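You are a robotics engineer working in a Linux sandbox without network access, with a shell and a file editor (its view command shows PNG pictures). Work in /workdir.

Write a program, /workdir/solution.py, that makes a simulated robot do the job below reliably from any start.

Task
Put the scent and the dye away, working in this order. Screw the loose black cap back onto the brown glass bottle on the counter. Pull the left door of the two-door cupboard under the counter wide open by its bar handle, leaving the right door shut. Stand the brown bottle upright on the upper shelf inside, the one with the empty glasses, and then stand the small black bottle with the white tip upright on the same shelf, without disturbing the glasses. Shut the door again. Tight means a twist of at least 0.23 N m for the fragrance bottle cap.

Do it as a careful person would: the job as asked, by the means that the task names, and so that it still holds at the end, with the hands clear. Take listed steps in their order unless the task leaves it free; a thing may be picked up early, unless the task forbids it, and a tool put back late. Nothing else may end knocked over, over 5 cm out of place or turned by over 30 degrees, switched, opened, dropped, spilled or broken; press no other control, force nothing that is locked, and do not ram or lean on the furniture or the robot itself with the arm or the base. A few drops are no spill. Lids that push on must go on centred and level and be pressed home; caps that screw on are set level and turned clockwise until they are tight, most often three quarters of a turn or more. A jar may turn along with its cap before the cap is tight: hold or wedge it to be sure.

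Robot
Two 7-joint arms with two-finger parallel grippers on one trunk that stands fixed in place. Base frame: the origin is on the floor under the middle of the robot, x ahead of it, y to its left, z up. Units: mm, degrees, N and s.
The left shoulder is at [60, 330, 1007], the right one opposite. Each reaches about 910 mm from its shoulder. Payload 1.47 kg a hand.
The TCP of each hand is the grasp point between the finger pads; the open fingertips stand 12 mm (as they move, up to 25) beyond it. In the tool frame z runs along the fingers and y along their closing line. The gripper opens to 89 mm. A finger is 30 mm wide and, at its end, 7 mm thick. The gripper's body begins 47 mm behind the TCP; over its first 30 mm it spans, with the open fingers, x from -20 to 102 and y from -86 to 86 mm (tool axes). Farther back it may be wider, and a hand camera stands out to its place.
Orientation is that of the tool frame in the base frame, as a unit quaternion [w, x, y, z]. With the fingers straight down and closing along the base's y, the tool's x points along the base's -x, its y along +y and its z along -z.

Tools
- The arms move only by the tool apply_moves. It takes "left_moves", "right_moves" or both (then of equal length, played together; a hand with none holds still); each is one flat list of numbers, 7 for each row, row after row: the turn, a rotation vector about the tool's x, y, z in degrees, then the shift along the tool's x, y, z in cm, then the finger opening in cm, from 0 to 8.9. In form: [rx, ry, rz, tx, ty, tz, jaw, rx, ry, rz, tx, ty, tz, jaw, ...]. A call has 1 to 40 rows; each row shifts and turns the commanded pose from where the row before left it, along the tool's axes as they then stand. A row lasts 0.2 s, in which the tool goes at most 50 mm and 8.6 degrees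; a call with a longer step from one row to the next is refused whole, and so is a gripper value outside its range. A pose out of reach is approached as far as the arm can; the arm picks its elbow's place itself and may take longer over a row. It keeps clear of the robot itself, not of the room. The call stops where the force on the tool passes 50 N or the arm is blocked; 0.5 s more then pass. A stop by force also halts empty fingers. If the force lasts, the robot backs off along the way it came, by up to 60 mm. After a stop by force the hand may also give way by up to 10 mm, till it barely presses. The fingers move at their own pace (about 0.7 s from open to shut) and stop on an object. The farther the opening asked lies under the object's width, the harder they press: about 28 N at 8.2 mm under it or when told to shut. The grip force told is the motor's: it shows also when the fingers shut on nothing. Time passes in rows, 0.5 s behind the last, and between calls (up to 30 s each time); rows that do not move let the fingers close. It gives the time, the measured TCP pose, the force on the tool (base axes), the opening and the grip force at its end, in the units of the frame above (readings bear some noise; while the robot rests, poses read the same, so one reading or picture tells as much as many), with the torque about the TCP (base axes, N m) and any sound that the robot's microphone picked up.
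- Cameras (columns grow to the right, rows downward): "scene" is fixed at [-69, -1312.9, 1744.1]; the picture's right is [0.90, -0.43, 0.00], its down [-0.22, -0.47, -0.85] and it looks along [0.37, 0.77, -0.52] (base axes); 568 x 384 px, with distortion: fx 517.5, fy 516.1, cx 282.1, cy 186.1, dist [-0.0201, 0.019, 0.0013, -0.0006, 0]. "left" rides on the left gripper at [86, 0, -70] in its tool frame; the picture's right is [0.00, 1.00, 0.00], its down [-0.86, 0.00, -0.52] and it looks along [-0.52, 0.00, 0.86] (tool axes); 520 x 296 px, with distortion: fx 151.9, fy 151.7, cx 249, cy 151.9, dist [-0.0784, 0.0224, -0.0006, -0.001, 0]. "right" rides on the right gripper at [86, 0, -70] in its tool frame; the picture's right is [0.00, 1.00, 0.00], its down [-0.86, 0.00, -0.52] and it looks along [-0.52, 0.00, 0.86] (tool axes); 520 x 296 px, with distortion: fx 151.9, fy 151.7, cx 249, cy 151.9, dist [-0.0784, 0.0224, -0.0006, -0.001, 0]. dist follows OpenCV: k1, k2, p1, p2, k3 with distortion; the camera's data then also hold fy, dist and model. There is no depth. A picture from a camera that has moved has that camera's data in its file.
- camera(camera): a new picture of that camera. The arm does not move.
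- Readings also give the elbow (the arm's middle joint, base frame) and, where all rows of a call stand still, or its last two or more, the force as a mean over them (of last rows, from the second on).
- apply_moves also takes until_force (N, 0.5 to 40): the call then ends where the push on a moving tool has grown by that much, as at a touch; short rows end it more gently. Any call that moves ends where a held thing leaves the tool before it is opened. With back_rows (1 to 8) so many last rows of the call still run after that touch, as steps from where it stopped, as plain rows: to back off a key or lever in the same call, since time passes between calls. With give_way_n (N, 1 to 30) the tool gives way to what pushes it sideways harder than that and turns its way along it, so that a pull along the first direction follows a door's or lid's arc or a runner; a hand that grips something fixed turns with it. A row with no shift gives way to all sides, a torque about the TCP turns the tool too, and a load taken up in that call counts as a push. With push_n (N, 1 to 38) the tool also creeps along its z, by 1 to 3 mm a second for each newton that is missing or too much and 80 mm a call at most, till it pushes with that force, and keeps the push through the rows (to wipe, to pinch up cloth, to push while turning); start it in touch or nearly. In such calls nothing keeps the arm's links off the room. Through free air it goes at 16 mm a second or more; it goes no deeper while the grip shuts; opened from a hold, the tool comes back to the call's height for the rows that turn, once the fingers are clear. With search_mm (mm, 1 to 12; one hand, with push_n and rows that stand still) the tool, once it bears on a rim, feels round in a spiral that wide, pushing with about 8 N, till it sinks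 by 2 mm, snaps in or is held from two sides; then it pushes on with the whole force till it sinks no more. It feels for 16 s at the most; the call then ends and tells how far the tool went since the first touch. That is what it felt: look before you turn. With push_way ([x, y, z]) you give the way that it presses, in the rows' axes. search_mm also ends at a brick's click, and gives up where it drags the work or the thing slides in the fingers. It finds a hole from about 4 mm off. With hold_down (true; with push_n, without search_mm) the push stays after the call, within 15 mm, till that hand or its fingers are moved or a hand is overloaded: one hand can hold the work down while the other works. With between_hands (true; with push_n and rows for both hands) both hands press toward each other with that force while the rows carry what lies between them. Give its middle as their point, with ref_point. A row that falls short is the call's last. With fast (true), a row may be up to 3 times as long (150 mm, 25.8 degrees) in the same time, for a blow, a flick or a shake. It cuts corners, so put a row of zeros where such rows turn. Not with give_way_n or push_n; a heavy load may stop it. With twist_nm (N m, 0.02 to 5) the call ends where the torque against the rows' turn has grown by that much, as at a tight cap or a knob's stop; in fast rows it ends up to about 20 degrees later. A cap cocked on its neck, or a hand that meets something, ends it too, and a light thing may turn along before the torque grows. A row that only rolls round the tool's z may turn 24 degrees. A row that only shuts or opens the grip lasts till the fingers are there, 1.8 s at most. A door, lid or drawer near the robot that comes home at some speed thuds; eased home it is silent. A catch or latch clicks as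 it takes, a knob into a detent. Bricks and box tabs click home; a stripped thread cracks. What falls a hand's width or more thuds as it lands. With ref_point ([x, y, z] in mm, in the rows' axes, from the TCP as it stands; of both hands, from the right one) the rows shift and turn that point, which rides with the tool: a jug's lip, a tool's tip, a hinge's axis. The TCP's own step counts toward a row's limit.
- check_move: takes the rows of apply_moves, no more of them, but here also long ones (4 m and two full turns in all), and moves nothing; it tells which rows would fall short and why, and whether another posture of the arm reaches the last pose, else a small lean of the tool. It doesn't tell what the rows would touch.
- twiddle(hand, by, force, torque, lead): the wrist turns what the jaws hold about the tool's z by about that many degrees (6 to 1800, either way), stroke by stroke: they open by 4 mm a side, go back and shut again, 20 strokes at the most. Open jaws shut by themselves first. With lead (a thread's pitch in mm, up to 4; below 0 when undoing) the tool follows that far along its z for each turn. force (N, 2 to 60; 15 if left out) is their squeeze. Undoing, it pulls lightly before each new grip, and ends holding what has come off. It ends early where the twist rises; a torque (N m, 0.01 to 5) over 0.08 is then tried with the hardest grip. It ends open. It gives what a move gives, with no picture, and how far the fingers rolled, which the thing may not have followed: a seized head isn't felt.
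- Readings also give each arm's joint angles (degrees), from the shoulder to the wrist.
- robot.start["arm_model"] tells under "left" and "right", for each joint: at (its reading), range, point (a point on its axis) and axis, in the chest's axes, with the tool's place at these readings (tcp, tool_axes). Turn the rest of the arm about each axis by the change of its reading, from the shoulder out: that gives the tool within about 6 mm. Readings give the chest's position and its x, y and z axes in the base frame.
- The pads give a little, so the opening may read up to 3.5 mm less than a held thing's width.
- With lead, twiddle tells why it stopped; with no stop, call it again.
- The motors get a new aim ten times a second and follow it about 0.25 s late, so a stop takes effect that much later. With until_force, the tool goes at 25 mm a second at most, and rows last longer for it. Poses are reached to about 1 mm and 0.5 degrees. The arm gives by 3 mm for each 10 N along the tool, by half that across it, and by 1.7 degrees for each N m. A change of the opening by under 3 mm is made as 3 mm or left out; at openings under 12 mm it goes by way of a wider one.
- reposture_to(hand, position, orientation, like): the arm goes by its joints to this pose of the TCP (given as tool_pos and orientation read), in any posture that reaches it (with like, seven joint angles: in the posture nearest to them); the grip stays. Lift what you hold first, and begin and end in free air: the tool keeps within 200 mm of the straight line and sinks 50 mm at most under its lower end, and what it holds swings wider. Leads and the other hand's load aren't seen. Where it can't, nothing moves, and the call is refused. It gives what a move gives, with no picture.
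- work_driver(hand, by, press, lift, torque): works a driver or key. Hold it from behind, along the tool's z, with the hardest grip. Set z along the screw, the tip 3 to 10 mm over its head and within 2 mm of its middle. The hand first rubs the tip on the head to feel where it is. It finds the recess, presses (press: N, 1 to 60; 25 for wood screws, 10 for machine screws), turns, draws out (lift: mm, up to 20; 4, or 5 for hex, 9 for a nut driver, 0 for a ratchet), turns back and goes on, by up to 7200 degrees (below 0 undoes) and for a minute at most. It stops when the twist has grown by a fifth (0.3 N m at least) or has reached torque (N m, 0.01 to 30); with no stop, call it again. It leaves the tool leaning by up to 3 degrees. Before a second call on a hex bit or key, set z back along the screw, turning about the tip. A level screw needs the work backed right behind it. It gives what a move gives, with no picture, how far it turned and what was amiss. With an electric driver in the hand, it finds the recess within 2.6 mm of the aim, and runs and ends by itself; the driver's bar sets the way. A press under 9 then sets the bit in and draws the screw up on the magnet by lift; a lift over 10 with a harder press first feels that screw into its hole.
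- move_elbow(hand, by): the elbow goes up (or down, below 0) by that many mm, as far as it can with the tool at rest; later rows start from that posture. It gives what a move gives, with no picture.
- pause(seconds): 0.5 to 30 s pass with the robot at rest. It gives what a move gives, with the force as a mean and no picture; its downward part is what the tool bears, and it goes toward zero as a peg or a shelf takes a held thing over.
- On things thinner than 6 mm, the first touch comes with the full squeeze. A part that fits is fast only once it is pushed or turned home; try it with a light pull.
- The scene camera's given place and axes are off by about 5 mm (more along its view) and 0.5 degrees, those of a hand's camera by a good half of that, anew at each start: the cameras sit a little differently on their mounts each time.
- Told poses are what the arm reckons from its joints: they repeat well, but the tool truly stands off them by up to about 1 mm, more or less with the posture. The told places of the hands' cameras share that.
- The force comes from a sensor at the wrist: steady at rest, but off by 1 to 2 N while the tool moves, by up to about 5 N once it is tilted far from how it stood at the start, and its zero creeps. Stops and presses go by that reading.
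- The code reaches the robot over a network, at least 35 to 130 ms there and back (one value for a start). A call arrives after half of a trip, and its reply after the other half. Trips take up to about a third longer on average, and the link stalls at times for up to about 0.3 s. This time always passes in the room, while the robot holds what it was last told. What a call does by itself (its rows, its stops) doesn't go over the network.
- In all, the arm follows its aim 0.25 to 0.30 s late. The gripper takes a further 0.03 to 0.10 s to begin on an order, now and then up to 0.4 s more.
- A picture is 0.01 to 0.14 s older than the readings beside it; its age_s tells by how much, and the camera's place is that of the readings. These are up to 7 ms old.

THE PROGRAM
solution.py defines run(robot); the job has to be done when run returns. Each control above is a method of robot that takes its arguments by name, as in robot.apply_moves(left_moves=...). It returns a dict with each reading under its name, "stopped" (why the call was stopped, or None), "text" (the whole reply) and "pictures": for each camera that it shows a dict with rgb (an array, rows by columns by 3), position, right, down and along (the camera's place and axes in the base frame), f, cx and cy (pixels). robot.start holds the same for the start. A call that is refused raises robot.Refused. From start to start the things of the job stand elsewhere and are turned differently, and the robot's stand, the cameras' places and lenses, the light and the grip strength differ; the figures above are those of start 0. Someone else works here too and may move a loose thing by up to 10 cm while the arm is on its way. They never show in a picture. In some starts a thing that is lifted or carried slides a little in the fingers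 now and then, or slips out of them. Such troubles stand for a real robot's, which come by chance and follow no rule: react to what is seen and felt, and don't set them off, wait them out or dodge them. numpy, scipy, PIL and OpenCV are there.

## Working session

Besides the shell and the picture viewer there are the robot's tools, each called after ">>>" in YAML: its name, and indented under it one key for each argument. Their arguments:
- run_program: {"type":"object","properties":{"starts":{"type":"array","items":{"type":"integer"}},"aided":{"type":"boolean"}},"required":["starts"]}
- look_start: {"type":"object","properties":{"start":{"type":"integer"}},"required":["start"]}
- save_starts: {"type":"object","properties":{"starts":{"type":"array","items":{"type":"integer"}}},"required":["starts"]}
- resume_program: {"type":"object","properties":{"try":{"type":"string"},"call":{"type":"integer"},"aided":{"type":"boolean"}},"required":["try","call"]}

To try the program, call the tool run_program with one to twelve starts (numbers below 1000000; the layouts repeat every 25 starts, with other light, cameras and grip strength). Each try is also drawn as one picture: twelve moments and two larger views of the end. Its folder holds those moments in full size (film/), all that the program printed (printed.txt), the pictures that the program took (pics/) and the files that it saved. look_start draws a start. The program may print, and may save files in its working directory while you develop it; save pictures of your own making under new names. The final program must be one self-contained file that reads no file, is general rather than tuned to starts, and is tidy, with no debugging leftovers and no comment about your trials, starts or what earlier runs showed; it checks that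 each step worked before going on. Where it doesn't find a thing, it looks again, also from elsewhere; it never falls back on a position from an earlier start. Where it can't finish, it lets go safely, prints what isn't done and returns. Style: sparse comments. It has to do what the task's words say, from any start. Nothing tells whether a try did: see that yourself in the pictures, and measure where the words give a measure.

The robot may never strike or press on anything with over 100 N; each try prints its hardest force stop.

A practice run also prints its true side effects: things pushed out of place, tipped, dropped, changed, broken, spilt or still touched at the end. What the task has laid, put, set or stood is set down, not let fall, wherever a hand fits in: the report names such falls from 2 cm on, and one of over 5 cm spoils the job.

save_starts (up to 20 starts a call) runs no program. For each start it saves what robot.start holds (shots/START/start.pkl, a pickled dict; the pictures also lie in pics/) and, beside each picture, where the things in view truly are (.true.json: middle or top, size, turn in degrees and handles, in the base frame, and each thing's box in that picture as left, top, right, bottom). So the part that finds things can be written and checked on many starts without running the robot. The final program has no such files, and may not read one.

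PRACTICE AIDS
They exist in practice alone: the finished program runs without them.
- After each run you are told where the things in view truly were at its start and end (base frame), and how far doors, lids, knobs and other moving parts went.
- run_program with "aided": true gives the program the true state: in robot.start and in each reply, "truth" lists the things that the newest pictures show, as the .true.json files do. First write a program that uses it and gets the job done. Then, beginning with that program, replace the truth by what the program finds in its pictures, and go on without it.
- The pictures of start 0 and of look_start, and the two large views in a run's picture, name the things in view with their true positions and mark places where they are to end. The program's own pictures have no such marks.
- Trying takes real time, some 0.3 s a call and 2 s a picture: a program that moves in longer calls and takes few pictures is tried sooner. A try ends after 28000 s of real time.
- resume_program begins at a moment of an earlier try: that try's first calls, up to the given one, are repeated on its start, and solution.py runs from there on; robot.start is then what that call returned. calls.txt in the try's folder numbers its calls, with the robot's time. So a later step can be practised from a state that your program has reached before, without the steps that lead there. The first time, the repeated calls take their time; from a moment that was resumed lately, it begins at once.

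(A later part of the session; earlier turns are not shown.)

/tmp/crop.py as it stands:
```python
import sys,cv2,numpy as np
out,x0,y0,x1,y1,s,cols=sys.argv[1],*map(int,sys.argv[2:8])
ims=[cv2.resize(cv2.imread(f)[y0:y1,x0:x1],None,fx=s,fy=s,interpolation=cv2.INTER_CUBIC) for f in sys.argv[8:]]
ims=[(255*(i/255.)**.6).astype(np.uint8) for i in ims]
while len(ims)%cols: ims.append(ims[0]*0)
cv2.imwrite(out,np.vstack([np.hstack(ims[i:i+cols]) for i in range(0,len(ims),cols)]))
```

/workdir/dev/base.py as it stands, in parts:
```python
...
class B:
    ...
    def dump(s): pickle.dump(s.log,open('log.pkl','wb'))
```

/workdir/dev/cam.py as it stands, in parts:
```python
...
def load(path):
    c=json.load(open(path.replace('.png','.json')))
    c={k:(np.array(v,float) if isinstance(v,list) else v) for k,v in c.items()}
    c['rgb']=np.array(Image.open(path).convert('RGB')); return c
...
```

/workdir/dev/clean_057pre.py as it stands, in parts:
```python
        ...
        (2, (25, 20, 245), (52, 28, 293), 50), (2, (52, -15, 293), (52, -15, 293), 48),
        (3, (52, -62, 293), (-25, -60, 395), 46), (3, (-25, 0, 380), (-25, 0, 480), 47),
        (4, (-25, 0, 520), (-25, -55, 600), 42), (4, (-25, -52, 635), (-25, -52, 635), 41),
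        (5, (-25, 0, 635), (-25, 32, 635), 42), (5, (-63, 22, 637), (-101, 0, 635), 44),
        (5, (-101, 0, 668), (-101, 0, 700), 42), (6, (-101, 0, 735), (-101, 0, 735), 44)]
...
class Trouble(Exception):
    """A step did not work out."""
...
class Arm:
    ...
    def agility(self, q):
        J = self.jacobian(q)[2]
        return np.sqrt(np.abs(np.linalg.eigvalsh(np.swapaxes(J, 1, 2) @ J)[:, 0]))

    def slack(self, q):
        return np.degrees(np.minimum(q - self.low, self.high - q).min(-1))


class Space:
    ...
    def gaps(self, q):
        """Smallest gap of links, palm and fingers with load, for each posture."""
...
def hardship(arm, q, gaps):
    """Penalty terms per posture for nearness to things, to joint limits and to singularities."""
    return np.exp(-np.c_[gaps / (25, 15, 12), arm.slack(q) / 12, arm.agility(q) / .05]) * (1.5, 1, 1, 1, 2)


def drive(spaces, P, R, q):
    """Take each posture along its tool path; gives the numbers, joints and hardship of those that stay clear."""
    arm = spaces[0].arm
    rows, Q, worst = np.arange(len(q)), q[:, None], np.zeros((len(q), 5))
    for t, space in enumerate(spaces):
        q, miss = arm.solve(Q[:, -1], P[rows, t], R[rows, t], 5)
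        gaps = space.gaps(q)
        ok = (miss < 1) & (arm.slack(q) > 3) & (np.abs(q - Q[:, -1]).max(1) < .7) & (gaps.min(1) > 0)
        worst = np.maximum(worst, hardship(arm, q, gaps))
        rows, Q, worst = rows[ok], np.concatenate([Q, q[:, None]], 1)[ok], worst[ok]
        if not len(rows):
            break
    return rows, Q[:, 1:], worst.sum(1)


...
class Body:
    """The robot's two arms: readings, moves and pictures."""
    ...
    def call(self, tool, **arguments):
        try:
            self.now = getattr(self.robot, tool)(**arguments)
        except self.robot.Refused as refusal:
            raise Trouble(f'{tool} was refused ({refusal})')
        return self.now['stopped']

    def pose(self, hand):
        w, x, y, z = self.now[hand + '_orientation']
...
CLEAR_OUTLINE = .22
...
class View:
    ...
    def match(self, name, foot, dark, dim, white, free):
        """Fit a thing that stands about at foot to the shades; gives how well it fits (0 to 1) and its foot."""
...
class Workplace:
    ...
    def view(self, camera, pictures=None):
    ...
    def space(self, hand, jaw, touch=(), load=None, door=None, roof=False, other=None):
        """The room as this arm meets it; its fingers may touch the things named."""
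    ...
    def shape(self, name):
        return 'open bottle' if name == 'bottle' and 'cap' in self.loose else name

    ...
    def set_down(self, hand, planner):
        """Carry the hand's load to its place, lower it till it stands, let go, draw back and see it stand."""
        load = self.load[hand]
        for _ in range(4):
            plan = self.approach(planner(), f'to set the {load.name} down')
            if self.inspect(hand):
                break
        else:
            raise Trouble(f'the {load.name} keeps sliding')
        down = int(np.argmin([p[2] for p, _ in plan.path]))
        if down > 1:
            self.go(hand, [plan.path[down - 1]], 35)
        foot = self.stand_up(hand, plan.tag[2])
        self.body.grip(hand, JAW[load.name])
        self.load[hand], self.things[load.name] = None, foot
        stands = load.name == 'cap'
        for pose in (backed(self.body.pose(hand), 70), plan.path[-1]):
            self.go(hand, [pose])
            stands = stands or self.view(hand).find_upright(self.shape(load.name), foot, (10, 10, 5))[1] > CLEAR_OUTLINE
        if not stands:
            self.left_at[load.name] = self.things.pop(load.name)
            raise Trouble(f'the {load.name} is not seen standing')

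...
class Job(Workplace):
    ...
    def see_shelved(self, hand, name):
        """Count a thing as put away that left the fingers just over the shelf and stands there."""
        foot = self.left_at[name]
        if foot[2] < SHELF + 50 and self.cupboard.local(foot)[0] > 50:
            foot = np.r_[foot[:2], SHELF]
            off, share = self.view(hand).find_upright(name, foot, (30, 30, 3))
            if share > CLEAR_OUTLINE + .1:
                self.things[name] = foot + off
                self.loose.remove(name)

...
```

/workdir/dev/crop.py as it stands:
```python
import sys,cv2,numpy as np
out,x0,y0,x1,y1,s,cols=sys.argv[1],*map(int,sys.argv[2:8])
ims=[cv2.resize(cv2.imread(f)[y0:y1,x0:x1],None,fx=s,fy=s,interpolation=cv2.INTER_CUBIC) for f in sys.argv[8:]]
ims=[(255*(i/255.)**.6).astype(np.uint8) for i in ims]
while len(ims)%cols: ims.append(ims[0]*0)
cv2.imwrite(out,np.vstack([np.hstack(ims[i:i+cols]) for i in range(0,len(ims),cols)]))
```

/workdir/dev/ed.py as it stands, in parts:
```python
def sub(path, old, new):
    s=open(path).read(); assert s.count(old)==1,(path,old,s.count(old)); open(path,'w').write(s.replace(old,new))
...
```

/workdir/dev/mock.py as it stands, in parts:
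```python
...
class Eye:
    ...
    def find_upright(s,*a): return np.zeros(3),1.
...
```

```bash
cd /workdir; cat dev/src/d_sight.py | sed -n 1,215p
```

```text
# Looks of the things from the foot up: height, radius, and how the part below counts as dark low, dark high, white.
PROFILE = {'bottle': [(0, 22, 0, 0, 0), (9, 23, 1, 0, 0), (50, 23, .25, 0, 0), (62, 23, .3, 1, 0), (80, 10, .3, 1, 0),
                      (94, 10, 0, .7, 0), (95, 13, 0, 0, 0), (106, 13, 0, 0, 0)],
           'dye': [(0, 13.5, 0, 0, 0), (17, 14, 1, 0, 0), (43, 14, .06, .06, 0), (63, 14, 0, 1, 0), (64, 11, 0, 1, 0),
                   (82, 10, 0, 0, 1), (95, 2, 0, 0, 1)],
           'cap': [(0, 14, 0, 0, 0), (17, 14, 1, 1, 0)]}
SHAPE = {'open bottle': [(0, 22.5), (66, 23.3), (81, 10.8), (100, 10.8), (100.1, 9)],
         'bottle': [(0, 22.5), (66, 23.3), (81, 10.8), (87, 10.8), (87.1, 14), (105, 13.9)],
         'dye': [(0, 13.3), (60.5, 13.8), (63, 11.1), (77.5, 11), (89, 3.7), (96, 2.5)],
         'cap': [(0, 14), (18, 14)]}
CHANCE_FIT = {'bottle': .15, 'dye': .22, 'cap': .47}
CLEAR_OUTLINE = .22
DEEPEST = 390.  # no hand reaches farther in over the counter
CIRCLE = rot_z(np.arange(0, 360, 15))[:, :, 0]


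def ramp(x, zero, one):
    return np.clip((x - zero) / (one - zero), 0, 1)


def peak_of(score):
    """Row and column of the highest value, to a fraction of a cell."""
    at = np.array(np.unravel_index(np.argmax(score), score.shape))
    fine = at.astype(float)
    for axis, step in enumerate(np.eye(score.ndim, dtype=int)):
        if 0 < at[axis] < score.shape[axis] - 1:
            a, b, c = (score[tuple(at + k * step)] for k in (-1, 0, 1))
            fine[axis] += (c - a) / (2 * (2 * b - a - c) + 1e-9)
    return fine


def outline(shape, feet, ups, eye):
    """Both ends of short strokes along the rims and sides of a round thing at each pose, and which the eye sees."""
    z, r = np.array(SHAPE[shape], np.float32).T
    high = ((eye - feet) * ups).sum(1, keepdims=True)
    out = eye - feet - high * ups
    far = np.linalg.norm(out, axis=1, keepdims=True) + 1e-3
    axes = np.stack([out / far, np.cross(ups, out / far), ups], 1).astype(np.float32)
    turn = np.linspace(0, 2 * np.pi, 25)
    lines = [(radius * np.cos(turn), radius * np.sin(turn), height + 0 * far) for height, radius in zip(z, r)]
    for z0, z1, r0, r1 in zip(z, z[1:], r, r[1:]):
        f = np.linspace(0, 1, int((z1 - z0) / 5) + 1)
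        cos = (r0 + (r1 - r0) / (z1 - z0) * (high - z0)) / far
        cos[np.abs(cos) >= 1] = np.nan
        radius = r0 + f * (r1 - r0)
        lines += [(radius * cos, radius * side * np.sqrt(1 - cos ** 2), z0 + f * (z1 - z0)) for side in (-1, 1)]
    lines = [np.stack(np.broadcast_arrays(*line), -1).astype(np.float32) for line in lines]
    a, b = (np.concatenate([line[:, part] for line in lines], 1) for part in (slice(-1), slice(1, None)))
    seen, a, b = np.isfinite(a[..., 0]), np.nan_to_num(a), np.nan_to_num(b)
    way = np.c_[far, 0 * far, high][:, None].astype(np.float32) - (a + b) / 2
    way /= np.linalg.norm(way, axis=2, keepdims=True)
    for step in (2, 6, 15, 30, 55):
        x = (a + b) / 2 + step * way
        seen &= np.hypot(x[..., 0], x[..., 1]) > np.interp(x[..., 2], z, r, 0, 0) - .35
    return feet[:, None] + a @ axes, feet[:, None] + b @ axes, seen


class View:
    """A picture with its camera; `free` marks the pixels that the robot (given as balls) leaves free."""

    def __init__(self, data, balls):
        self.rgb = np.asarray(data['rgb'], np.float32)
        self.at = np.array(data['position'], float)
        self.axes = np.array([data['right'], data['down'], data['along']], float)
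        self.lens = np.array([[data['f'], 0, data['cx']], [0, data.get('fy', data['f']), data['cy']], [0, 0, 1.]])
        self.warp = np.array(data.get('dist', np.zeros(5)), float)
        self.size = self.rgb.shape[1::-1]
        w, h = self.size[0] // 2, self.size[1] // 2
        self.sight = self.rays(np.stack(np.meshgrid(np.arange(w), np.arange(h)), -1) * 2 + .5).astype(np.float32)
        free = np.ones((h, w), np.uint8)
        for *centre, r in balls:
            to = np.array(centre) - self.at
            r += 2.5 + .008 * np.linalg.norm(to)
            if to @ to > (r + 25) ** 2:
                free[self.sight @ to.astype(np.float32) > np.sqrt(to @ to - r * r)] = 0
        self.free = self.enlarged(cv2.morphologyEx(free, cv2.MORPH_OPEN, np.ones((5, 5), np.uint8)))

    def enlarged(self, half):
        return cv2.resize(half.astype(np.float32), self.size, interpolation=cv2.INTER_NEAREST)

    def rays(self, pixels):
        flat = cv2.undistortPointsIter(np.reshape(pixels, (-1, 1, 2)).astype(float), self.lens, self.warp, None, None,
                                       (3, 20, 1e-6))[:, 0]
        way = np.c_[flat, np.ones(len(flat))] @ self.axes
        return (way / np.linalg.norm(way, axis=1)[:, None]).reshape(np.shape(pixels)[:-1] + (3,))

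    def on_plane(self, rays, z):
        return self.at + rays * ((z - self.at[2]) / np.minimum(rays[..., 2:], -1e-3))

    def project(self, X):
        c = (X - self.at) @ self.axes.T
        x, y = (np.clip(c[..., i] / np.maximum(c[..., 2], 1e-3), -2.6, 2.6) for i in (0, 1))
        k1, k2, p1, p2, k3 = self.warp
        r = x * x + y * y
        g = np.maximum(1 + r * (k1 + r * (k2 + r * k3)), .7)
        bent = np.stack([x * g + 2 * p1 * x * y + p2 * (r + 2 * x * x),
                         y * g + 2 * p2 * x * y + p1 * (r + 2 * y * y)], -1)
        return bent * self.lens.diagonal()[:2] + self.lens[:2, 2]

    def sample(self, image, X):
        """The image's values at the points X (rows by columns by 3); zero outside the picture."""
        return cv2.remap(image, self.project(X).astype(np.float32), None, cv2.INTER_LINEAR)

    def brightness(self):
        return np.log(self.rgb.mean(2) + 10)

    def warmth(self):
        """About 1 on wood and 0 on grey or white, whatever the colour of the light."""
        red, _, blue = np.moveaxis(cv2.GaussianBlur(self.rgb, (0, 0), .8), 2, 0)
        lit = (self.free > 0) & (red > np.percentile(red, 40)) & (red < 250)
        warm = red - blue * np.percentile(red[lit] / (blue[lit] + 1), 12)
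        return warm / max(np.percentile(warm[lit], 92), 8)

    def region(self, cupboard, z, u, v):
        """Free pixels that look at a level rectangle of the cupboard's frame."""
        p = cupboard.local(self.on_plane(self.sight, z))[..., :2]
        return self.free * self.enlarged(((p > (u[0], v[0])) & (p < (u[1], v[1]))).all(2)) > 0

    def shades(self, ground):
        """How brown, how black, how much darker and how white each pixel is, against the ground pixels' colour."""
        ratio = self.rgb / np.maximum(np.median(self.rgb[ground], 0), 1)
        percent = np.where(ground, np.clip(ratio[..., 1], 1, 2.5) * 100, 100).astype(np.uint8)
        glare = cv2.medianBlur(percent, 31) / np.float32(100)
        red, green, blue = np.moveaxis(ratio, 2, 0) / glare
        reddish = ramp((red - green) / (red + green + .15), .06, .2)
        brown = ramp(green, .7, .4) * (.25 + .75 * reddish)
        white = ramp(blue / (red + .01), 1.02, 1.12) * ramp(green, .5, .7)
        return brown, ramp(green, .66, .4) * (1 - reddish), ramp(green, .8, .45), white

    def drawn(self, name, foot):
        """The thing's picture in four layers (dark low, dark high, white, all) and the corner of this cut-out."""
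        rings = self.project(np.array([foot + z * UP + r * CIRCLE for z, r, *_ in PROFILE[name]]))
        corner = np.floor(rings.min((0, 1))).astype(int) - 8
        w, h = np.minimum(np.ceil(rings.max((0, 1))).astype(int) + 9 - corner, 400)
        layers = np.zeros((3 * h, 3 * w, 4), np.float32)
        for a, b, (_, _, *shade) in zip(rings, rings[1:], PROFILE[name][1:]):
            outline = cv2.convexHull(np.round((np.vstack([a, b]) - corner) * 3 + 1).astype(np.int32))
            cv2.fillConvexPoly(layers, outline, (*shade, 1))
        return cv2.split(cv2.resize(layers, (w, h), interpolation=cv2.INTER_AREA)), corner

    def hiding(self, name, foot):
        """The pixels that a thing takes up."""
        layers, corner = self.drawn(name, foot)
        return cv2.dilate(cv2.warpAffine(layers[3], np.c_[np.eye(2), corner], self.size), np.ones((3, 3))) > .2

    def beside(self, things, margin):
        """The free pixels that lie clear of the things."""
        taken = sum((self.hiding(name, foot) for name, foot in things.items() if self.shows(foot)), 0 * self.free)
        return self.free * (cv2.dilate(taken, np.ones((margin, margin))) == 0)

    def match(self, name, foot, dark, dim, white, free):
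        """Fit a thing that stands about at foot to the shades; gives how well it fits (0 to 1) and its foot."""
        middle = SIZE[name][1] * .4 * UP
        for spread in (1., .3, .1):
            if np.linalg.norm(foot + middle - self.at) < 60 or not self.shows(foot + middle):
                return 0., foot
            (low, high, tip, inside), corner = self.drawn(name, foot)
            rim = int(np.clip(np.sqrt(inside.sum()) / 6, 4 if name == 'cap' else 3, 6))
            light = tip + cv2.dilate(inside, cv2.getStructuringElement(cv2.MORPH_ELLIPSE, (2 * rim + 1,) * 2)) - inside
            play = int(spread * max(inside.shape) / 2) + 2

            def mean(image, part):
                cut = cv2.warpAffine(image, np.c_[np.eye(2), play - corner], np.add(part.shape[::-1], 2 * play))
                return cv2.matchTemplate(cut, part / (part.sum() + 1e-3), cv2.TM_CCORR)

            parts = [(dark, low), (dark, high), (white, tip)]
            weights = [min(part.sum() / inside.sum(), .15) for _, part in parts]
            score = 1.
            for (shade, part), weight in zip(parts, np.divide(weights, sum(weights))):
                if weight:
                    score *= (np.abs(mean(shade * free, part)) / np.maximum(mean(free, part), .8)) ** weight
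            score -= mean(dim * free, light) + np.maximum(.75 - mean(free, light), 0)
            pixel = self.project(foot + middle) + peak_of(score)[::-1] - play
            foot = self.on_plane(self.rays(pixel), foot[2] + middle[2]) - middle
        return float(score.max()), foot

    def edges(self, blur):
        """The direction of the brightness slope as a doubled angle, about 1 long on a clear edge."""
        light = np.log(cv2.GaussianBlur(self.rgb, (0, 0), blur) + 25)
        dx, dy = (cv2.Sobel(light, -1, *order) / 8 for order in ((1, 0), (0, 1)))
        field = np.stack([(dx * dx - dy * dy).sum(2), (2 * dx * dy).sum(2)], -1)
        return field / (np.linalg.norm(field, axis=2, keepdims=True) + (.1 / blur) ** 2)

    def fit_outline(self, shape, poses, low, high, count):
        """The numbers between low and high for which poses (feet, ups) lays an outline best on edges; and how well."""
        x = RNG.uniform(low, high, (count, len(low)))
        spread = .6 * np.subtract(high, low) / count ** (1 / 3)
        for blur, keep in ((2.2, 60), (1.5, 30), (1., 15), (.7, 10), (.7, 0)):
            a, b, seen = outline(shape, *poses(x), self.at)
            edge = self.sample(self.edges(blur), (a + b) / 2)
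            dx, dy = np.moveaxis(self.project(b) - self.project(a), -1, 0)
            length = np.hypot(dx, dy) + 1e-6
            along = (((dy * dy - dx * dx) * edge[..., 0] - 2 * dx * dy * edge[..., 1]) / length * seen).sum(1)
            whole = (length * seen).sum(1) + 1e-3
            order = np.argsort(-along / whole ** .3)
            best, share = x[order[0]], along[order[0]] / whole[order[0]]
            x = x[order[:keep]]
            x = np.vstack([x, np.clip(RNG.normal(np.repeat(x, 10, 0), spread), low, high)])
            spread *= .6
        return best, share

    def find_upright(self, shape, foot, play):
        """How far off the foot a thing is seen to stand, within play, and how clearly."""
        return self.fit_outline(shape, lambda x: (foot + x, UP + 0 * x), -np.array(play), play, 700)

    def find_lying(self, name, shape, place, play):
        """The middle and the up direction of a thing that lies within play of the place, and how clearly it is seen."""
        radius, height = SIZE[name]

        def poses(x):
            ups = rot_z(x[:, 2])[..., 0]
            return place + x * (1, 1, 0) + radius * UP - height / 2 * ups, ups
```

```bash
cd /workdir; cat runs/0[3-5]*/log.txt | grep -o "stopped in.*" | sed 's/row [0-9]*//; s/(\(left\|right\) hand)//' | cut -c1-62 | sort | uniq -c | sort -rn | head; python3 - <<'EOF'
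import glob,re,numpy as np
S={}
for f in sorted(glob.glob('runs/04[0-9]*/log.txt')+glob.glob('runs/05*/log.txt')):
    L=open(f).read().split('\n')
    for i,l in enumerate(L):
        m=re.search(r'to set the (\w+) down.*tag \[(.*?)\]',l)
        if m and m[1]!='cap':
            sh=[]
            for k in L[i+1:i+22]:
                if k.startswith('  >') or k.startswith('Trouble'): break
                mm=re.match(r'   fit (.*?) \[(.*)\] ([\d.]+)',k)
                if mm and len(mm[2].split())==3: sh.append((float(mm[3]),mm[2]))
            if sh: S.setdefault((m[1],m[2].split()[-1]),[]).append((sh[0][0],sh,f[5:-8]))
for k,v in S.items():
    v.sort(); print(k,len(v),np.percentile([x[0] for x in v],(0,5,25,50,100)).round(2)); [print('    ',x[1:]) for x in v[:5]]
EOF
python3 dev/crop.py dev/a.png 130 0 400 296 2 3 runs/056_start317/pics/{189,192,194}_right.png
```

```text
    449 stopped in  : the force on the tool changed by as muc
    198 stopped in  : the force on the tool changed by as mu
    141 stopped in  : the force on the tool changed by as much
     59 stopped in  : the torque grew by the amount asked; t
     15 stopped in  : the torque grew by the amount asked; th
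     12 stopped in  : the held thing left the tool; the commanded pose
      6 stopped in  : the held thing left the tool; the comma
      6 stopped in  : the force on the tool passed its limit  stops so
      3 stopped in  : the held thing left the tool; the comm
      3 stopped in  : the force on the tool passed its limit at 50 N (
('dye', '910.') 4 [0.4  0.41 0.44 0.46 0.48]
     ([(0.4, ' 1.1 -3.9 -1.8')], '042_start5')
     ([(0.45, '-0.7  3.   5. ')], '043_start56')
     ([(0.46, ' 3.2  0.2 -1.2')], '056_start23417')
     ([(0.48, '-2.8  3.2  0.2')], '041_start17')
('bottle', '910.') 60 [0.15 0.43 0.49 0.52 0.63]
     ([(0.15, '-10.   8.  -5.'), (0.17, '-0.8 -5.9  2.4')], '042_start5')
     ([(0.38, '10.   1.9  5. ')], '056_start332')
     ([(0.41, ' 1.8 -0.7 -2.7')], '044_start114')
     ([(0.43, ' 1.  -2.1  0.7')], '044_start101')
     ([(0.43, ' 1.9  1.2 -5. ')], '043_start80')
('bottle', '520.') 40 [0.39 0.43 0.48 0.52 0.63]
     ([(0.39, ' 1.8 -1.  -5. ')], '044_start108')
     ([(0.41, ' 3.9  2.2 -5. ')], '056_start338')
     ([(0.43, ' 1.7 -4.  -4.2')], '044_start101')
     ([(0.43, ' 2.7  0.7 -5. ')], '043_start27')
     ([(0.45, ' 1.2  0.3 -5. ')], '044_start80')
('dye', '520.') 39 [0.26 0.36 0.43 0.47 0.55]
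     ([(0.26, '-3.1 -0.8 -5. ')], '056_start317')
     ([(0.34, '-2.9 -0.1 -3. ')], '044_start107')
     ([(0.36, ' 1.   0.4 -1.1')], '056_start342')
     ([(0.37, ' 2.8  0.6 -3.7')], '056_start338')
     ([(0.38, '-3.  -1.9  2.8')], '044_start110')
```

View /workdir/dev/a.png

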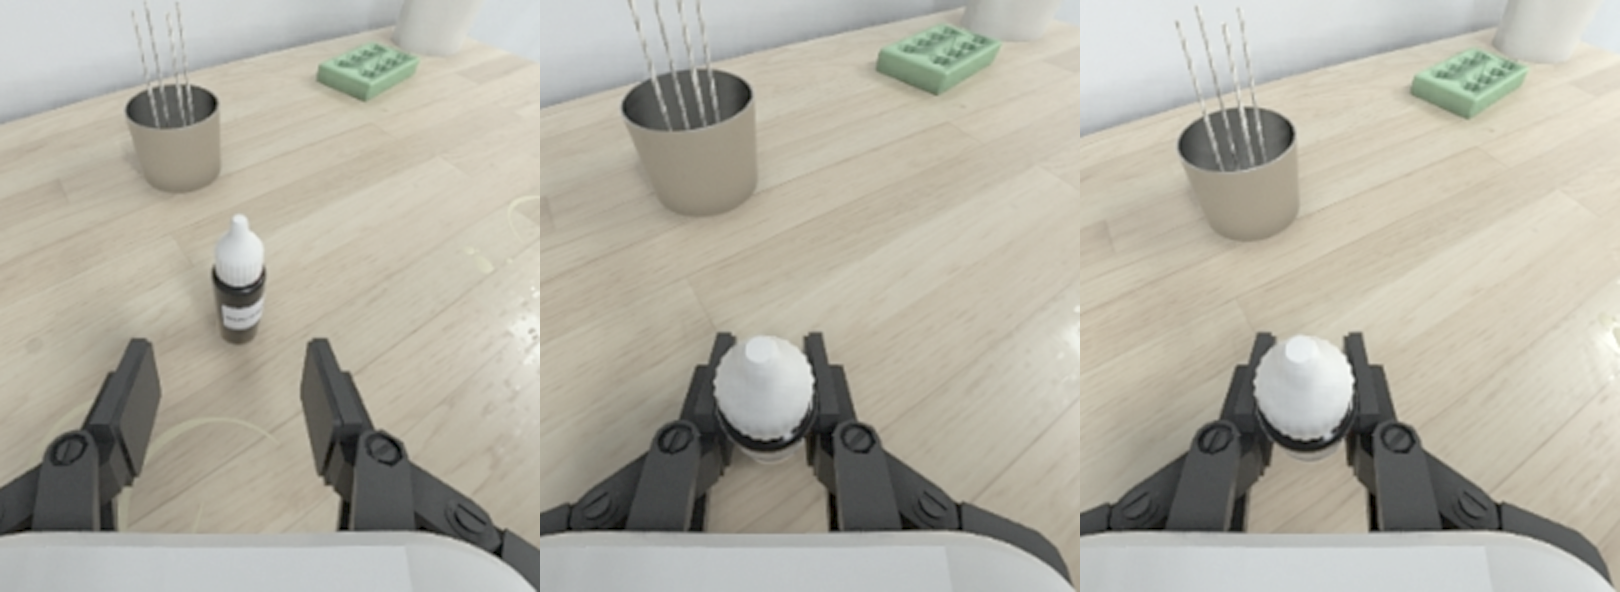

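```bash
cd /workdir; ls runs/056_start317/pics/*.png | tail -4; python3 dev/crop.py dev/a.png 130 0 400 296 2 3 $(ls runs/056_start317/pics/*.png | tail -3); cat runs/0[3-5]*/log.txt | grep -o "the arm was blocked.*" | cut -c1-90 | sort | uniq -c; grep -h "passed its limit" runs/0[4-5]*/log.txt | cut -c1-250 | head
```

```text
runs/056_start317/pics/194_right.png
runs/056_start317/pics/199_right.png
runs/056_start317/pics/202_right.png
runs/056_start317/pics/205_right.png
      1 the arm was blocked (forearm on somethi the right forearm leant on something, up to 70 N h
      1 the arm was blocked; the commanded pose is now th the left forearm leant on something, up 
      1 the arm was blocked; the commanded pose is now the measured one).
   #62 t115.8 apply_ l5  p[560.7, 525.6, 1012.6] F[0.0, 0.1, 1.1] T[0.08, 0.17, -0.02] w27.2/24 stopped in row 5 (left hand): the force on the tool passed its limit a stops so far: 1, the hardest at 50 N
Trouble: the left hand was stopped (stopped in row 5 (left hand): the force on the tool passed its limit at 50 N (the readings are from after the stop); the commanded pose is now the measured one).
   #63 t118.2 apply_ l2  p[567.3, 525.8, 1011.6] F[-1.3, 0.7, 3.3] T[-0.11, 0.22, -0.03] w27.2/23 stopped in row 2 (left hand): the force on the tool passed its limit a stops so far: 2, the hardest at 63 N
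Trouble: the left hand was stopped (stopped in row 2 (left hand): the force on the tool passed its limit at 63 N (the readings are from after the stop); the commanded pose is now the measured one).
   #64 t121.3 apply_ l7  p[576.2, 522.9, 1011.5] F[-1.5, -0.7, 4.9] T[-0.13, 0.33, 0.01] w27.6/24 stopped in row 7 (left hand): the force on the tool passed its limit a stops so far: 3, the hardest at 63 N
Trouble: the left hand was stopped (stopped in row 7 (left hand): the force on the tool passed its limit at 57 N (the readings are from after the stop); the commanded pose is now the measured one).
```

View /workdir/dev/a.png

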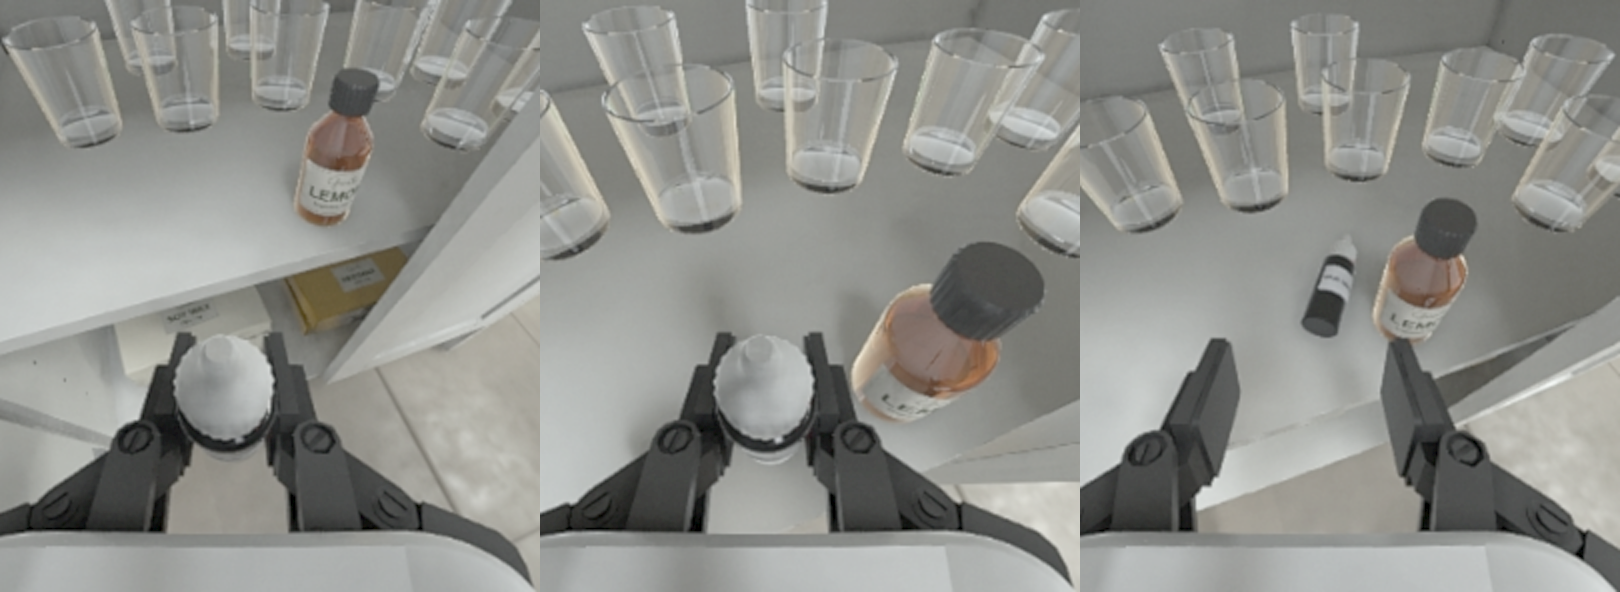

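```bash
cd /workdir; cp -r dev/src dev/src_v7; cat dev/ed.py; python3 - <<'EOF'
exec(open('dev/ed.py').read())
sub(A,"""(3, (-25, 0, 380), (-25, 0, 480), 47),
""","""(3, (-25, 0, 380), (-25, 0, 480), 47),
        (3, (-34, -45, 395), (-34, 0, 400), 47),
""")
sub(B,"""    return np.exp(-np.c_[gaps / (25, 15, 12), arm.slack(q) / 12, arm.agility(q) / .05]) * (1.5, 1, 1, 1, 2)""",
"""    room = np.c_[gaps[:, 0] / 6, gaps / (25, 15, 12), arm.slack(q) / 12, arm.agility(q) / .05]
    return np.exp(-room) * (3, 1.5, 1, 1, 1, 2)""")
sub(B,"np.zeros((len(q), 5))","np.zeros((len(q), 6))")
sub(C,"""        return self.now['stopped']

    def pose""","""        if 'blocked' in (self.now['stopped'] or ''):
            raise Trouble(f"an arm met something ({self.now['stopped']})")
        return self.now['stopped']

    def pose""")
sub(E,"""            stands = stands or self.view(hand).find_upright(self.shape(load.name), foot, (10, 10, 5))[1] > CLEAR_OUTLINE""",
"""            stands = stands or self.view(hand).find_upright(self.shape(load.name), foot, (10, 10, 5))[1] > SURE_OUTLINE""")
sub(D,"CLEAR_OUTLINE = .22","CLEAR_OUTLINE, SURE_OUTLINE = .22, .31")
sub(F,"if share > CLEAR_OUTLINE + .1:","if share > SURE_OUTLINE:")
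EOF
export OMP_NUM_THREADS=1 OPENBLAS_NUM_THREADS=1; (V=1 python3 dev/mock.py 17 > /tmp/a.txt &  V=1 J=1 python3 dev/mock.py 17 > /tmp/b.txt; wait); cut -c1-200 /tmp/a.txt /tmp/b.txt
```

```text
def sub(path, old, new):
    s=open(path).read(); assert s.count(old)==1,(path,old,s.count(old)); open(path,'w').write(s.replace(old,new))
A,B,C,D,E,F=['dev/src/'+n for n in ('a_model.py','b_plan.py','c_body.py','d_sight.py','e_work.py','f_job.py')]
   left to park the left hand n293 cost 0.3 lead True dt 4 tag  q [  27.  -34.  -18.   97.  -11.  115. -123.] #2
   right to the bottle n234 cost 1.2 lead True dt 7 tag 28 q [ 55. -62. -94.  84.  -3.  65. -76.] #5
   right to set the bottle down n309 cost 4.5 lead True dt 1 tag [ 337. -861.  910.] q [ 48. -69. -98.  90.  -6.  64. -85.] #10
   right to the bottle n225 cost 1.3 lead True dt 4 tag 90 q [  82.  -43. -111.   60.  -40.   99.  -88.] #16
   right to the cap n231 cost 1.0 lead True dt 1 tag -90 q [  80.  -22. -114.   84.  -20.   87.   -4.] #24
   right to the neck n117 cost 0.6 lead True dt 1 tag 62.0 q [  80.  -44. -108.   62.  -42.   99. -102.] #32
   right to the cap n255 cost 0.3 lead True dt 1 tag  q [  97.  -31. -147.   61.  -16.   93.  126.] #46
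   right to the other hand n72 cost 4.0 lead False dt 22 tag  q [ 24. -64. -35. 138. -31. 100.  93.] #59
   left to hold the bottle n27 cost 1.5 lead True dt 7 tag [-127.    3.   32.] q [  47.   44.    4.   68.   89.   76. -112.] #62
   right to set the bottle down n344 cost 5.8 lead True dt 2 tag [ 444. -628.  910.] q [ 20.   2. -58. 102.   2.  77. 132.] #71
   left to park the left hand n321 cost 0.5 lead True dt 7 tag  q [  29.  -34.  -19.   97.  -11.  116. -122.] #78
   right to the handle n51 cost 2.7 lead False dt 16 tag [-45.   0. 180.  20.  20. 765.   0.] q [ 27.  17. -19. 150. -74.  68. -15.] #84
   right to the bottle n276 cost 6.1 lead False dt 20 tag 28 q [ -12.  -15.  -54.  126.   54.   72. -111.] #99
   right to set the bottle down n24 cost 6.1 lead True dt 7 tag [ 525. -603.  520.] q [  9.  82.   1. 126.  54. -78.  26.] #106
   right to the dye n199 cost 5.2 lead True dt 7 tag 44 q [  -4.   39.  -13.   52.  154.  -57. -128.] #114
   right to set the dye down n57 cost 2.8 lead True dt 6 tag [ 610. -518.  520.] q [ 13.  69.  -6. 135.  31. -62.  24.] #121
   right to the door n85 cost 2.2 lead False dt 28 tag [ -30    1  180   70   15 -200] q [-27.  40.  51.  96. -24.  79.  26.] #136
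Done.
17  sim 259 calls 140 rep 9 pics 31 door 88/0 gap (7.1, 105, 0) lean 24 cpu 108 [0] to set the bottle down:4.5 fetch-bottle [68] to set the bottle down:5.8 [52] [34] to the bottle:6.1 to set the bottl
   left to park the left hand n293 cost 0.3 lead True dt 4 tag  q [  27.  -34.  -18.   97.  -11.  115. -123.] #2
   right to the bottle n235 cost 1.2 lead True dt 7 tag 28 q [ 65. -59. -98.  82.   3.  65. -79.] #5
   right to set the bottle down n303 cost 4.3 lead True dt 1 tag [ 525. -738.  910.] q [  71.  -66. -102.   89.   -1.   60.  -86.] #10
   right to the bottle n225 cost 1.4 lead True dt 4 tag 90 q [ 111.  -45. -117.   51.  -40.  101. -100.] #16
   right to the cap n232 cost 1.2 lead True dt 2 tag 90 q [  75.   -8. -126.   94.   -6.   82.  -20.] #24
   right to the neck n125 cost 0.7 lead True dt 2 tag 248.0 q [ 116.  -38. -137.   54.  -25.   95.   90.] #32
   right to the cap n253 cost 0.4 lead True dt 1 tag  q [ 120.  -38. -142.   50.  -22.   97.  133.] #46
   right to the other hand n115 cost 1.1 lead True dt 5 tag  q [ 111.   34. -141.  126.   21.   82.   33.] #51
   left to hold the bottle n20 cost 1.3 lead True dt 7 tag [-106.    8.   32.] q [  44.   28.   -1.   87.   95.   63. -114.] #54
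   right to set the bottle down n344 cost 5.4 lead True dt 4 tag [ 486. -586.  910.] q [  97.   -6. -125.   99.   -5.   77.   33.] #64
   left to park the left hand n325 cost 0.5 lead True dt 7 tag  q [  29.  -34.  -19.   97.  -11.  116. -122.] #71
   right to the handle n58 cost 2.2 lead True dt 25 tag [-45.   0. 180.  20.  20. 765.   0.] q [ 71.  32. -60. 152. -61.  48. -23.] #83
   right to the bottle n268 cost 8.1 lead False dt 19 tag 28 q [ -25.   18.  -47.   98.   64.  108. -125.] #95
   right to set the bottle down n18 cost 5.8 lead False dt 23 tag [ 553. -575.  520.] q [  38.   66.  -27.  141. -143.   59. -141.] #106
Trouble: no way was found to the dye.
Trouble: no way was found to the dye.
   right to the dye n191 cost 6.3 lead False dt 27 tag 28 q [-11.  13.  -9. 104. -80.  19.  92.] #120
Trouble: no way was found to set the dye down.
   right to set the dye down n329 cost 1.9 lead True dt 2 tag [ 754. -620.  910.] q [ -5.  49.  -7.  64. -63.  64. 103.] #125
   right to the dye n265 cost 9.5 lead False dt 12 tag 28 q [ 27.  52. -56.  64. -21.  61.  82.] #139
Trouble: no way was found to set the dye down.
   right to set the dye down n300 cost 1.8 lead True dt 1 tag [ 753. -620.  910.] q [ 23.  50. -56.  89. -31.  19.  84.] #144
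   right to the dye n253 cost 8.8 lead True dt 1 tag 44 q [ 21.  40. -47.  70. -13.  55.  65.] #149
   right to set the dye down n27 cost 5.9 lead False dt 32 tag [ 490. -681.  520.] q [ 38.  76. -27. 144.  32. -40.  69.] #168
   right to the door n101 cost 2.2 lead False dt 23 tag [ -30    1  180   70   15 -290] q [ 61.  32. -47. 103.  27.  77.  -1.] #182
Done.
17  sim 349 calls 186 rep 15 pics 45 door 88/0 gap (3.7, 183, 1) lean 27 cpu 269 [0] to set the bottle down:4.3 fetch-bottle [70] to set the bottle down:5.4 [38] [42] to the bottle:8.1 to set the bott
```

```bash
cd /workdir; cat > dev/t22.py <<'EOF'
src=open('dev/mock.py').read().split('for st in map'); exec(src[0])
_route=route; CASES=[]
def route(space,q0,q1,**k):
    t=time.time(); w=_route(space,q0,q1,**k)
    print('      route',None if w is None else len(w),'load',space.load and space.load.name,np.degrees(q0).round(),np.degrees(q1).round(),space.gaps(np.array([q0,q1])).round()[:,0],f'{time.time()-t:.1f}s')
    if w is None: CASES.append((space,q0,q1)); 
    return w
_follow=Body.follow
def follow(self,*a):
    r=_follow(self,*a)
    if not r: print('      follow strays')
    return r
Body.follow=follow
exec('for st in map'+src[1])
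pickle.dump(CASES,open(f'/tmp/cases{JIT}.pkl','wb'))
EOF
export OMP_NUM_THREADS=1 OPENBLAS_NUM_THREADS=1; (V=1 J=1 python3 dev/t22.py 17 > /tmp/a.txt &  V=1 J=2 python3 dev/t22.py 17 > /tmp/b.txt; wait); for f in a b; do awk '/to the handle/{f=1} f' /tmp/$f.txt | cut -c1-170; done
```

```text
   right to the handle n58 cost 2.2 lead True dt 25 tag [-45.   0. 180.  20.  20. 765.   0.] q [ 71.  32. -60. 152. -61.  48. -23.] #83
      route 76 load None [ 74.  62. -25.  74. -17. 105. -36.] [ -25.   18.  -47.   98.   64.  108. -125.] [78. 67.] 0.8s
   right to the bottle n268 cost 8.1 lead False dt 19 tag 28 q [ -25.   18.  -47.   98.   64.  108. -125.] #95
      route 95 load bottle [ -17.   19.  -43.  112.   68.   93. -133.] [  38.   66.  -27.  141. -143.   59. -141.] [67. 27.] 2.1s
   right to set the bottle down n18 cost 5.8 lead False dt 23 tag [ 553. -575.  520.] q [  38.   66.  -27.  141. -143.   59. -141.] #106
      route None load None [  43.   65.  -31.  143. -144.   56. -138.] [ 41.  30. -67. 104. -39.  15.  76.] [27. 68.] 3.2s
      route None load None [  43.   65.  -31.  143. -144.   56. -138.] [ 37.  34. -61.  95. -37.  31.  82.] [27. 68.] 3.0s
      route None load None [  43.   65.  -31.  143. -144.   56. -138.] [ 31.  23. -54. 102. -55.  21.  86.] [27. 69.] 3.0s
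      route None load None [  43.   65.  -31.  143. -144.   56. -138.] [ 24.  39. -78.  97. -79. -39. 104.] [27. 71.] 3.1s
      route None load None [  43.   65.  -31.  143. -144.   56. -138.] [ 43.  69. -89.  83.  24.  43.  52.] [27. 67.] 3.2s
      route None load None [  43.   65.  -31.  143. -144.   56. -138.] [ 27.  25. -65. 104.  98.  39. -93.] [27. 69.] 3.2s
Trouble: no way was found to the dye.
      route None load None [  43.   65.  -31.  143. -144.   56. -138.] [  24.   58.  -78.   57. -152.  -42. -147.] [27. 68.] 2.8s
      route None load None [  43.   65.  -31.  143. -144.   56. -138.] [ -6.  21.  -3.  92. -71.  48.  97.] [27. 70.] 2.4s
      route None load None [  43.   65.  -31.  143. -144.   56. -138.] [ 32.  24. -55. 102. -54.  21.  86.] [27. 69.] 2.4s
      route None load None [  43.   65.  -31.  143. -144.   56. -138.] [ 25.  50. -52.  64. -25.  62.  84.] [27. 68.] 3.1s
      route None load None [  43.   65.  -31.  143. -144.   56. -138.] [-29.  34.  36.  78. -85.  75. 100.] [27. 70.] 3.1s
      route None load None [  43.   65.  -31.  143. -144.   56. -138.] [ -6.  39. -55.  82. -82. -57.  91.] [27. 69.] 3.0s
Trouble: no way was found to the dye.
      route None load None [  43.   65.  -31.  143. -144.   56. -138.] [  28.   43.  -68.   74. -156.  -27. -163.] [27. 69.] 3.1s
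      route None load None [  43.   65.  -31.  143. -144.   56. -138.] [ 31.  39. -53.  82. -35.  46.  85.] [27. 69.] 3.1s
      route None load None [  43.   65.  -31.  143. -144.   56. -138.] [ 25.  50. -53.  64. -24.  62.  84.] [27. 68.] 3.0s
      route None load None [  43.   65.  -31.  143. -144.   56. -138.] [ -45.   48.   70.   79. -106.   92.   99.] [27. 70.] 3.3s
      route 105 load None [  43.   65.  -31.  143. -144.   56. -138.] [-11.  13.  -9. 104. -80.  19.  92.] [27. 69.] 2.9s
   right to the dye n191 cost 6.3 lead False dt 27 tag 28 q [-11.  13.  -9. 104. -80.  19.  92.] #120
      route None load dye [-14.  33. -11.  89. -94.  14. 109.] [  10.   56.    1.  141. -114.   68. -163.] [72. 15.] 4.4s
      route None load dye [-14.  33. -11.  89. -94.  14. 109.] [   8.   56.   -8.  137. -122.   63. -163.] [72. 38.] 3.6s
      route None load dye [-14.  33. -11.  89. -94.  14. 109.] [  36.   68.  -28.  139. -131.   49. -140.] [72. 25.] 2.8s
      route None load dye [-14.  33. -11.  89. -94.  14. 109.] [ -2.  83.  12. 116.  68. -80.  15.] [72. 17.] 2.9s
      route None load dye [-14.  33. -11.  89. -94.  14. 109.] [  4.  82.   7. 117.  72. -74.  18.] [72.  1.] 3.4s
Trouble: no way was found to set the dye down.
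   right to set the dye down n329 cost 1.9 lead True dt 2 tag [ 754. -620.  910.] q [ -5.  49.  -7.  64. -63.  64. 103.] #125
      route 31 load None [  1.  41.  -6.  61. -60.  75.  96.] [ 27.  52. -56.  64. -21.  61.  82.] [70. 68.] 0.1s
   right to the dye n265 cost 9.5 lead False dt 12 tag 28 q [ 27.  52. -56.  64. -21.  61.  82.] #139
      route None load dye [ 19.  59. -53.  67. -21.  49.  88.] [  17.   60.  -18.  142. -134.   62. -151.] [69. 25.] 3.9s
      route None load dye [ 19.  59. -53.  67. -21.  49.  88.] [  32.   63.  -26.  135. -117.   45. -153.] [69. 21.] 3.9s
      route None load dye [ 19.  59. -53.  67. -21.  49.  88.] [  31.   62.  -24.  135. -116.   46. -156.] [69. 15.] 4.2s
      route None load dye [ 19.  59. -53.  67. -21.  49.  88.] [  8.  82.   1. 125.  61. -74.  27.] [69.  8.] 4.1s
Trouble: no way was found to set the dye down.
   right to set the dye down n300 cost 1.8 lead True dt 1 tag [ 753. -620.  910.] q [ 23.  50. -56.  89. -31.  19.  84.] #144
   right to the dye n253 cost 8.8 lead True dt 1 tag 44 q [ 21.  40. -47.  70. -13.  55.  65.] #149
      route 129 load dye [ 13.  50. -44.  71. -11.  43.  67.] [ 38.  76. -27. 144.  32. -40.  69.] [67.  9.] 3.7s
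   right to set the dye down n27 cost 5.9 lead False dt 32 tag [ 490. -681.  520.] q [ 38.  76. -27. 144.  32. -40.  69.] #168
      route None load None [ 40.  72. -29. 148.  30. -39.  69.] [ 40.  39. -19.  86. -14.  87. -38.] [24. 78.] 3.0s
      route None load None [ 40.  72. -29. 148.  30. -39.  69.] [ 22.  38.   6.  85. -27.  91. -30.] [24. 78.] 3.1s
      route None load None [ 40.  72. -29. 148.  30. -39.  69.] [ 12.  40.  20.  84. -34.  94. -25.] [24. 77.] 2.8s
      route None load None [ 40.  72. -29. 148.  30. -39.  69.] [ 32.  43. -17.  78.  18. 101.   6.] [24. 71.] 3.0s
      route 90 load None [ 40.  72. -29. 148.  30. -39.  69.] [ 61.  32. -47. 103.  27.  77.  -1.] [24. 72.] 2.6s
   right to the door n101 cost 2.2 lead False dt 23 tag [ -30    1  180   70   15 -290] q [ 61.  32. -47. 103.  27.  77.  -1.] #182
Done.
17  sim 349 calls 186 rep 15 pics 45 door 88/0 gap (3.7, 183, 1) lean 27 cpu 266 [0] to set the bottle down:4.3 fetch-bottle [70] to set the bottle down:5.4 [38] [42] to 
   right to the handle n43 cost 2.7 lead False dt 18 tag [-45.   0. 180.  20.  20. 765.   0.] q [ 37.  19. -29. 150. -73.  65. -16.] #79
   right to the bottle n294 cost 8.6 lead True dt 9 tag 28 q [ 46.  -7. -39. 121. -66.  84. 117.] #88
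      route None load bottle [ 38.   4. -46. 128. -71.  64. 125.] [  22.   61.  -20.  144. -156.   73. -151.] [75. 19.] 4.3s
      route None load bottle [ 38.   4. -46. 128. -71.  64. 125.] [  15.   59.  -16.  144. -158.   75. -156.] [75. 19.] 3.8s
      route None load bottle [ 38.   4. -46. 128. -71.  64. 125.] [  43.   68.  -31.  136. -125.   42. -143.] [75. 12.] 4.0s
Trouble: no way was found to set the bottle down.
   right to set the bottle down n299 cost 0.6 lead True dt 1 tag [ 500. -571.  910.] q [ 38.   4. -46. 128. -71.  64. 125.] #93
   right to the bottle n293 cost 8.7 lead True dt 1 tag 28 q [ 44.   5. -41. 111. -57.  87. 117.] #98
      route None load bottle [ 37.  12. -45. 121. -60.  68. 124.] [  21.   58.  -16.  139. -143.   65. -157.] [75. 32.] 4.5s
      route None load bottle [ 37.  12. -45. 121. -60.  68. 124.] [  15.   57.  -13.  140. -130.   62. -159.] [75. 41.] 3.6s
      route None load bottle [ 37.  12. -45. 121. -60.  68. 124.] [  41.   68.  -29.  141. -143.   58. -137.] [75. 20.] 3.8s
      route None load bottle [ 37.  12. -45. 121. -60.  68. 124.] [  16.   57.  -13.  139. -129.   61. -159.] [75. 37.] 3.4s
Trouble: no way was found to set the bottle down.
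   right to set the bottle down n286 cost 0.7 lead True dt 1 tag [ 500. -572.  910.] q [ 37.  -4. -47. 135. -82.  59. 124.] #103
   right to the bottle n298 cost 8.6 lead True dt 1 tag 20 q [ 45.  -4. -36. 123. -71.  87. 121.] #108
      route None load bottle [ 37.   8. -43. 129. -76.  68. 131.] [  34.   67.  -22.  135. -117.   58. -151.] [65. 12.] 3.5s
      route None load bottle [ 37.   8. -43. 129. -76.  68. 131.] [   9.   62.   -6.  140. -135.   81. -160.] [65. 28.] 3.5s
      route None load bottle [ 37.   8. -43. 129. -76.  68. 131.] [  29.   65.  -17.  138. -134.   72. -152.] [65. 23.] 3.7s
Trouble: no way was found to set the bottle down.
   right to set the bottle down n274 cost 1.0 lead True dt 1 tag [ 500. -572.  910.] q [ 37.  -0. -44. 136. -88.  63. 132.] #113
      route 51 load None [ 44. -16. -34. 134. -80.  84. 120.] [-32. -38.   8. 153. -74.  19.  89.] [74. 69.] 0.0s
   right to the bottle n294 cost 7.4 lead False dt 19 tag 28 q [-32. -38.   8. 153. -74.  19.  89.] #131
      route None load bottle [ -38.  -12.   12.  142. -120.   21.  134.] [  35.   64.  -26.  137. -126.   48. -148.] [77. 27.] 4.3s
      route None load bottle [ -38.  -12.   12.  142. -120.   21.  134.] [  14.   57.  -12.  140. -130.   63. -159.] [77. 42.] 4.3s
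   right to set the bottle down n20 cost 5.6 lead True dt 5 tag [ 610. -518.  520.] q [ -25.   58.   20.  139. -153.   82.  171.] #137
   right to the dye n219 cost 8.5 lead True dt 7 tag 28 q [-24.  20.  16.  95. -77.  53.  99.] #145
      route None load dye [-28.  34.  15.  88. -89.  48. 108.] [  14.   58.  -13.  139. -130.   62. -158.] [72. 41.] 4.2s
      route None load dye [-28.  34.  15.  88. -89.  48. 108.] [  38.   66.  -27.  138. -134.   52. -142.] [72. 22.] 4.0s
      route None load dye [-28.  34.  15.  88. -89.  48. 108.] [  11.   59.  -14.  142. -136.   66. -154.] [72. 25.] 3.8s
      route None load dye [-28.  34.  15.  88. -89.  48. 108.] [  5.  82.   6. 120.  63. -77.  19.] [72.  6.] 3.4s
Trouble: no way was found to set the dye down.
   right to set the dye down n319 cost 2.3 lead True dt 1 tag [ 728. -643.  910.] q [-28.  35.  15.  88. -89.  48. 108.] #150
   right to the dye n257 cost 7.9 lead True dt 1 tag 28 q [-32.  14.  18. 103. -82.  39.  97.] #155
      route None load dye [-32.  32.  15.  92. -96.  36. 108.] [  37.   65.  -28.  136. -125.   46. -147.] [72. 19.] 4.1s
      route None load dye [-32.  32.  15.  92. -96.  36. 108.] [  22.   59.  -17.  138. -128.   57. -156.] [72. 32.] 4.1s
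      route None load dye [-32.  32.  15.  92. -96.  36. 108.] [  27.   64.  -23.  141. -132.   56. -145.] [72. 25.] 3.7s
      route None load dye [-32.  32.  15.  92. -96.  36. 108.] [-139.  -71.  151.  141. -138.   53. -134.] [72. 10.] 4.4s
      route None load dye [-32.  32.  15.  92. -96.  36. 108.] [   8.   56.   -8.  139. -131.   66. -162.] [72. 43.] 4.2s
Trouble: no way was found to set the dye down.
   right to set the dye down n324 cost 2.4 lead True dt 1 tag [ 728. -643.  910.] q [-24.  39.  16.  80. -83.  60. 108.] #160
      route 60 load None [-21.  28.  20.  83. -76.  68. 101.] [-84.  19.  62. 119.   5.  -9. -23.] [70. 50.] 0.2s
   right to the dye n262 cost 5.7 lead False dt 18 tag 28 q [-84.  19.  62. 119.   5.  -9. -23.] #174
      route None load dye [-56.  38.  37. 106.   6. -18. -30.] [  28.   62.  -21.  140. -136.   59. -149.] [44. 38.] 3.9s
      route 163 load dye [-56.  38.  37. 106.   6. -18. -30.] [  16.   58.  -14.  141. -139.   66. -156.] [44. 38.] 3.7s
   right to set the dye down n15 cost 4.6 lead False dt 42 tag [ 525. -603.  520.] q [  16.   58.  -14.  141. -139.   66. -156.] #194
      route None load None [  17.   54.  -15.  144. -139.   64. -157.] [ 12.  40.  20.  84. -34.  94. -25.] [38. 77.] 2.7s
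      route None load None [  17.   54.  -15.  144. -139.   64. -157.] [ 25.  57.   9.  62. -38. 115. -30.] [38. 78.] 3.0s
      route 68 load None [  17.   54.  -15.  144. -139.   64. -157.] [ 20.  24.   0. 105. -15.  67. -37.] [38. 78.] 1.7s
   right to the door n104 cost 1.9 lead False dt 19 tag [ -30.    0.  180.   70.   15. -200.] q [ 20.  24.   0. 105. -15.  67. -37.] #206
Done.
17  sim 359 calls 210 rep 17 pics 66 door 88/0 gap (4.6, 138, 0) lean 24 cpu 321 [0] to set the bottle down:4.4 fetch-bottle [73] to set the bottle down:5.4 [35] [35] to 
```

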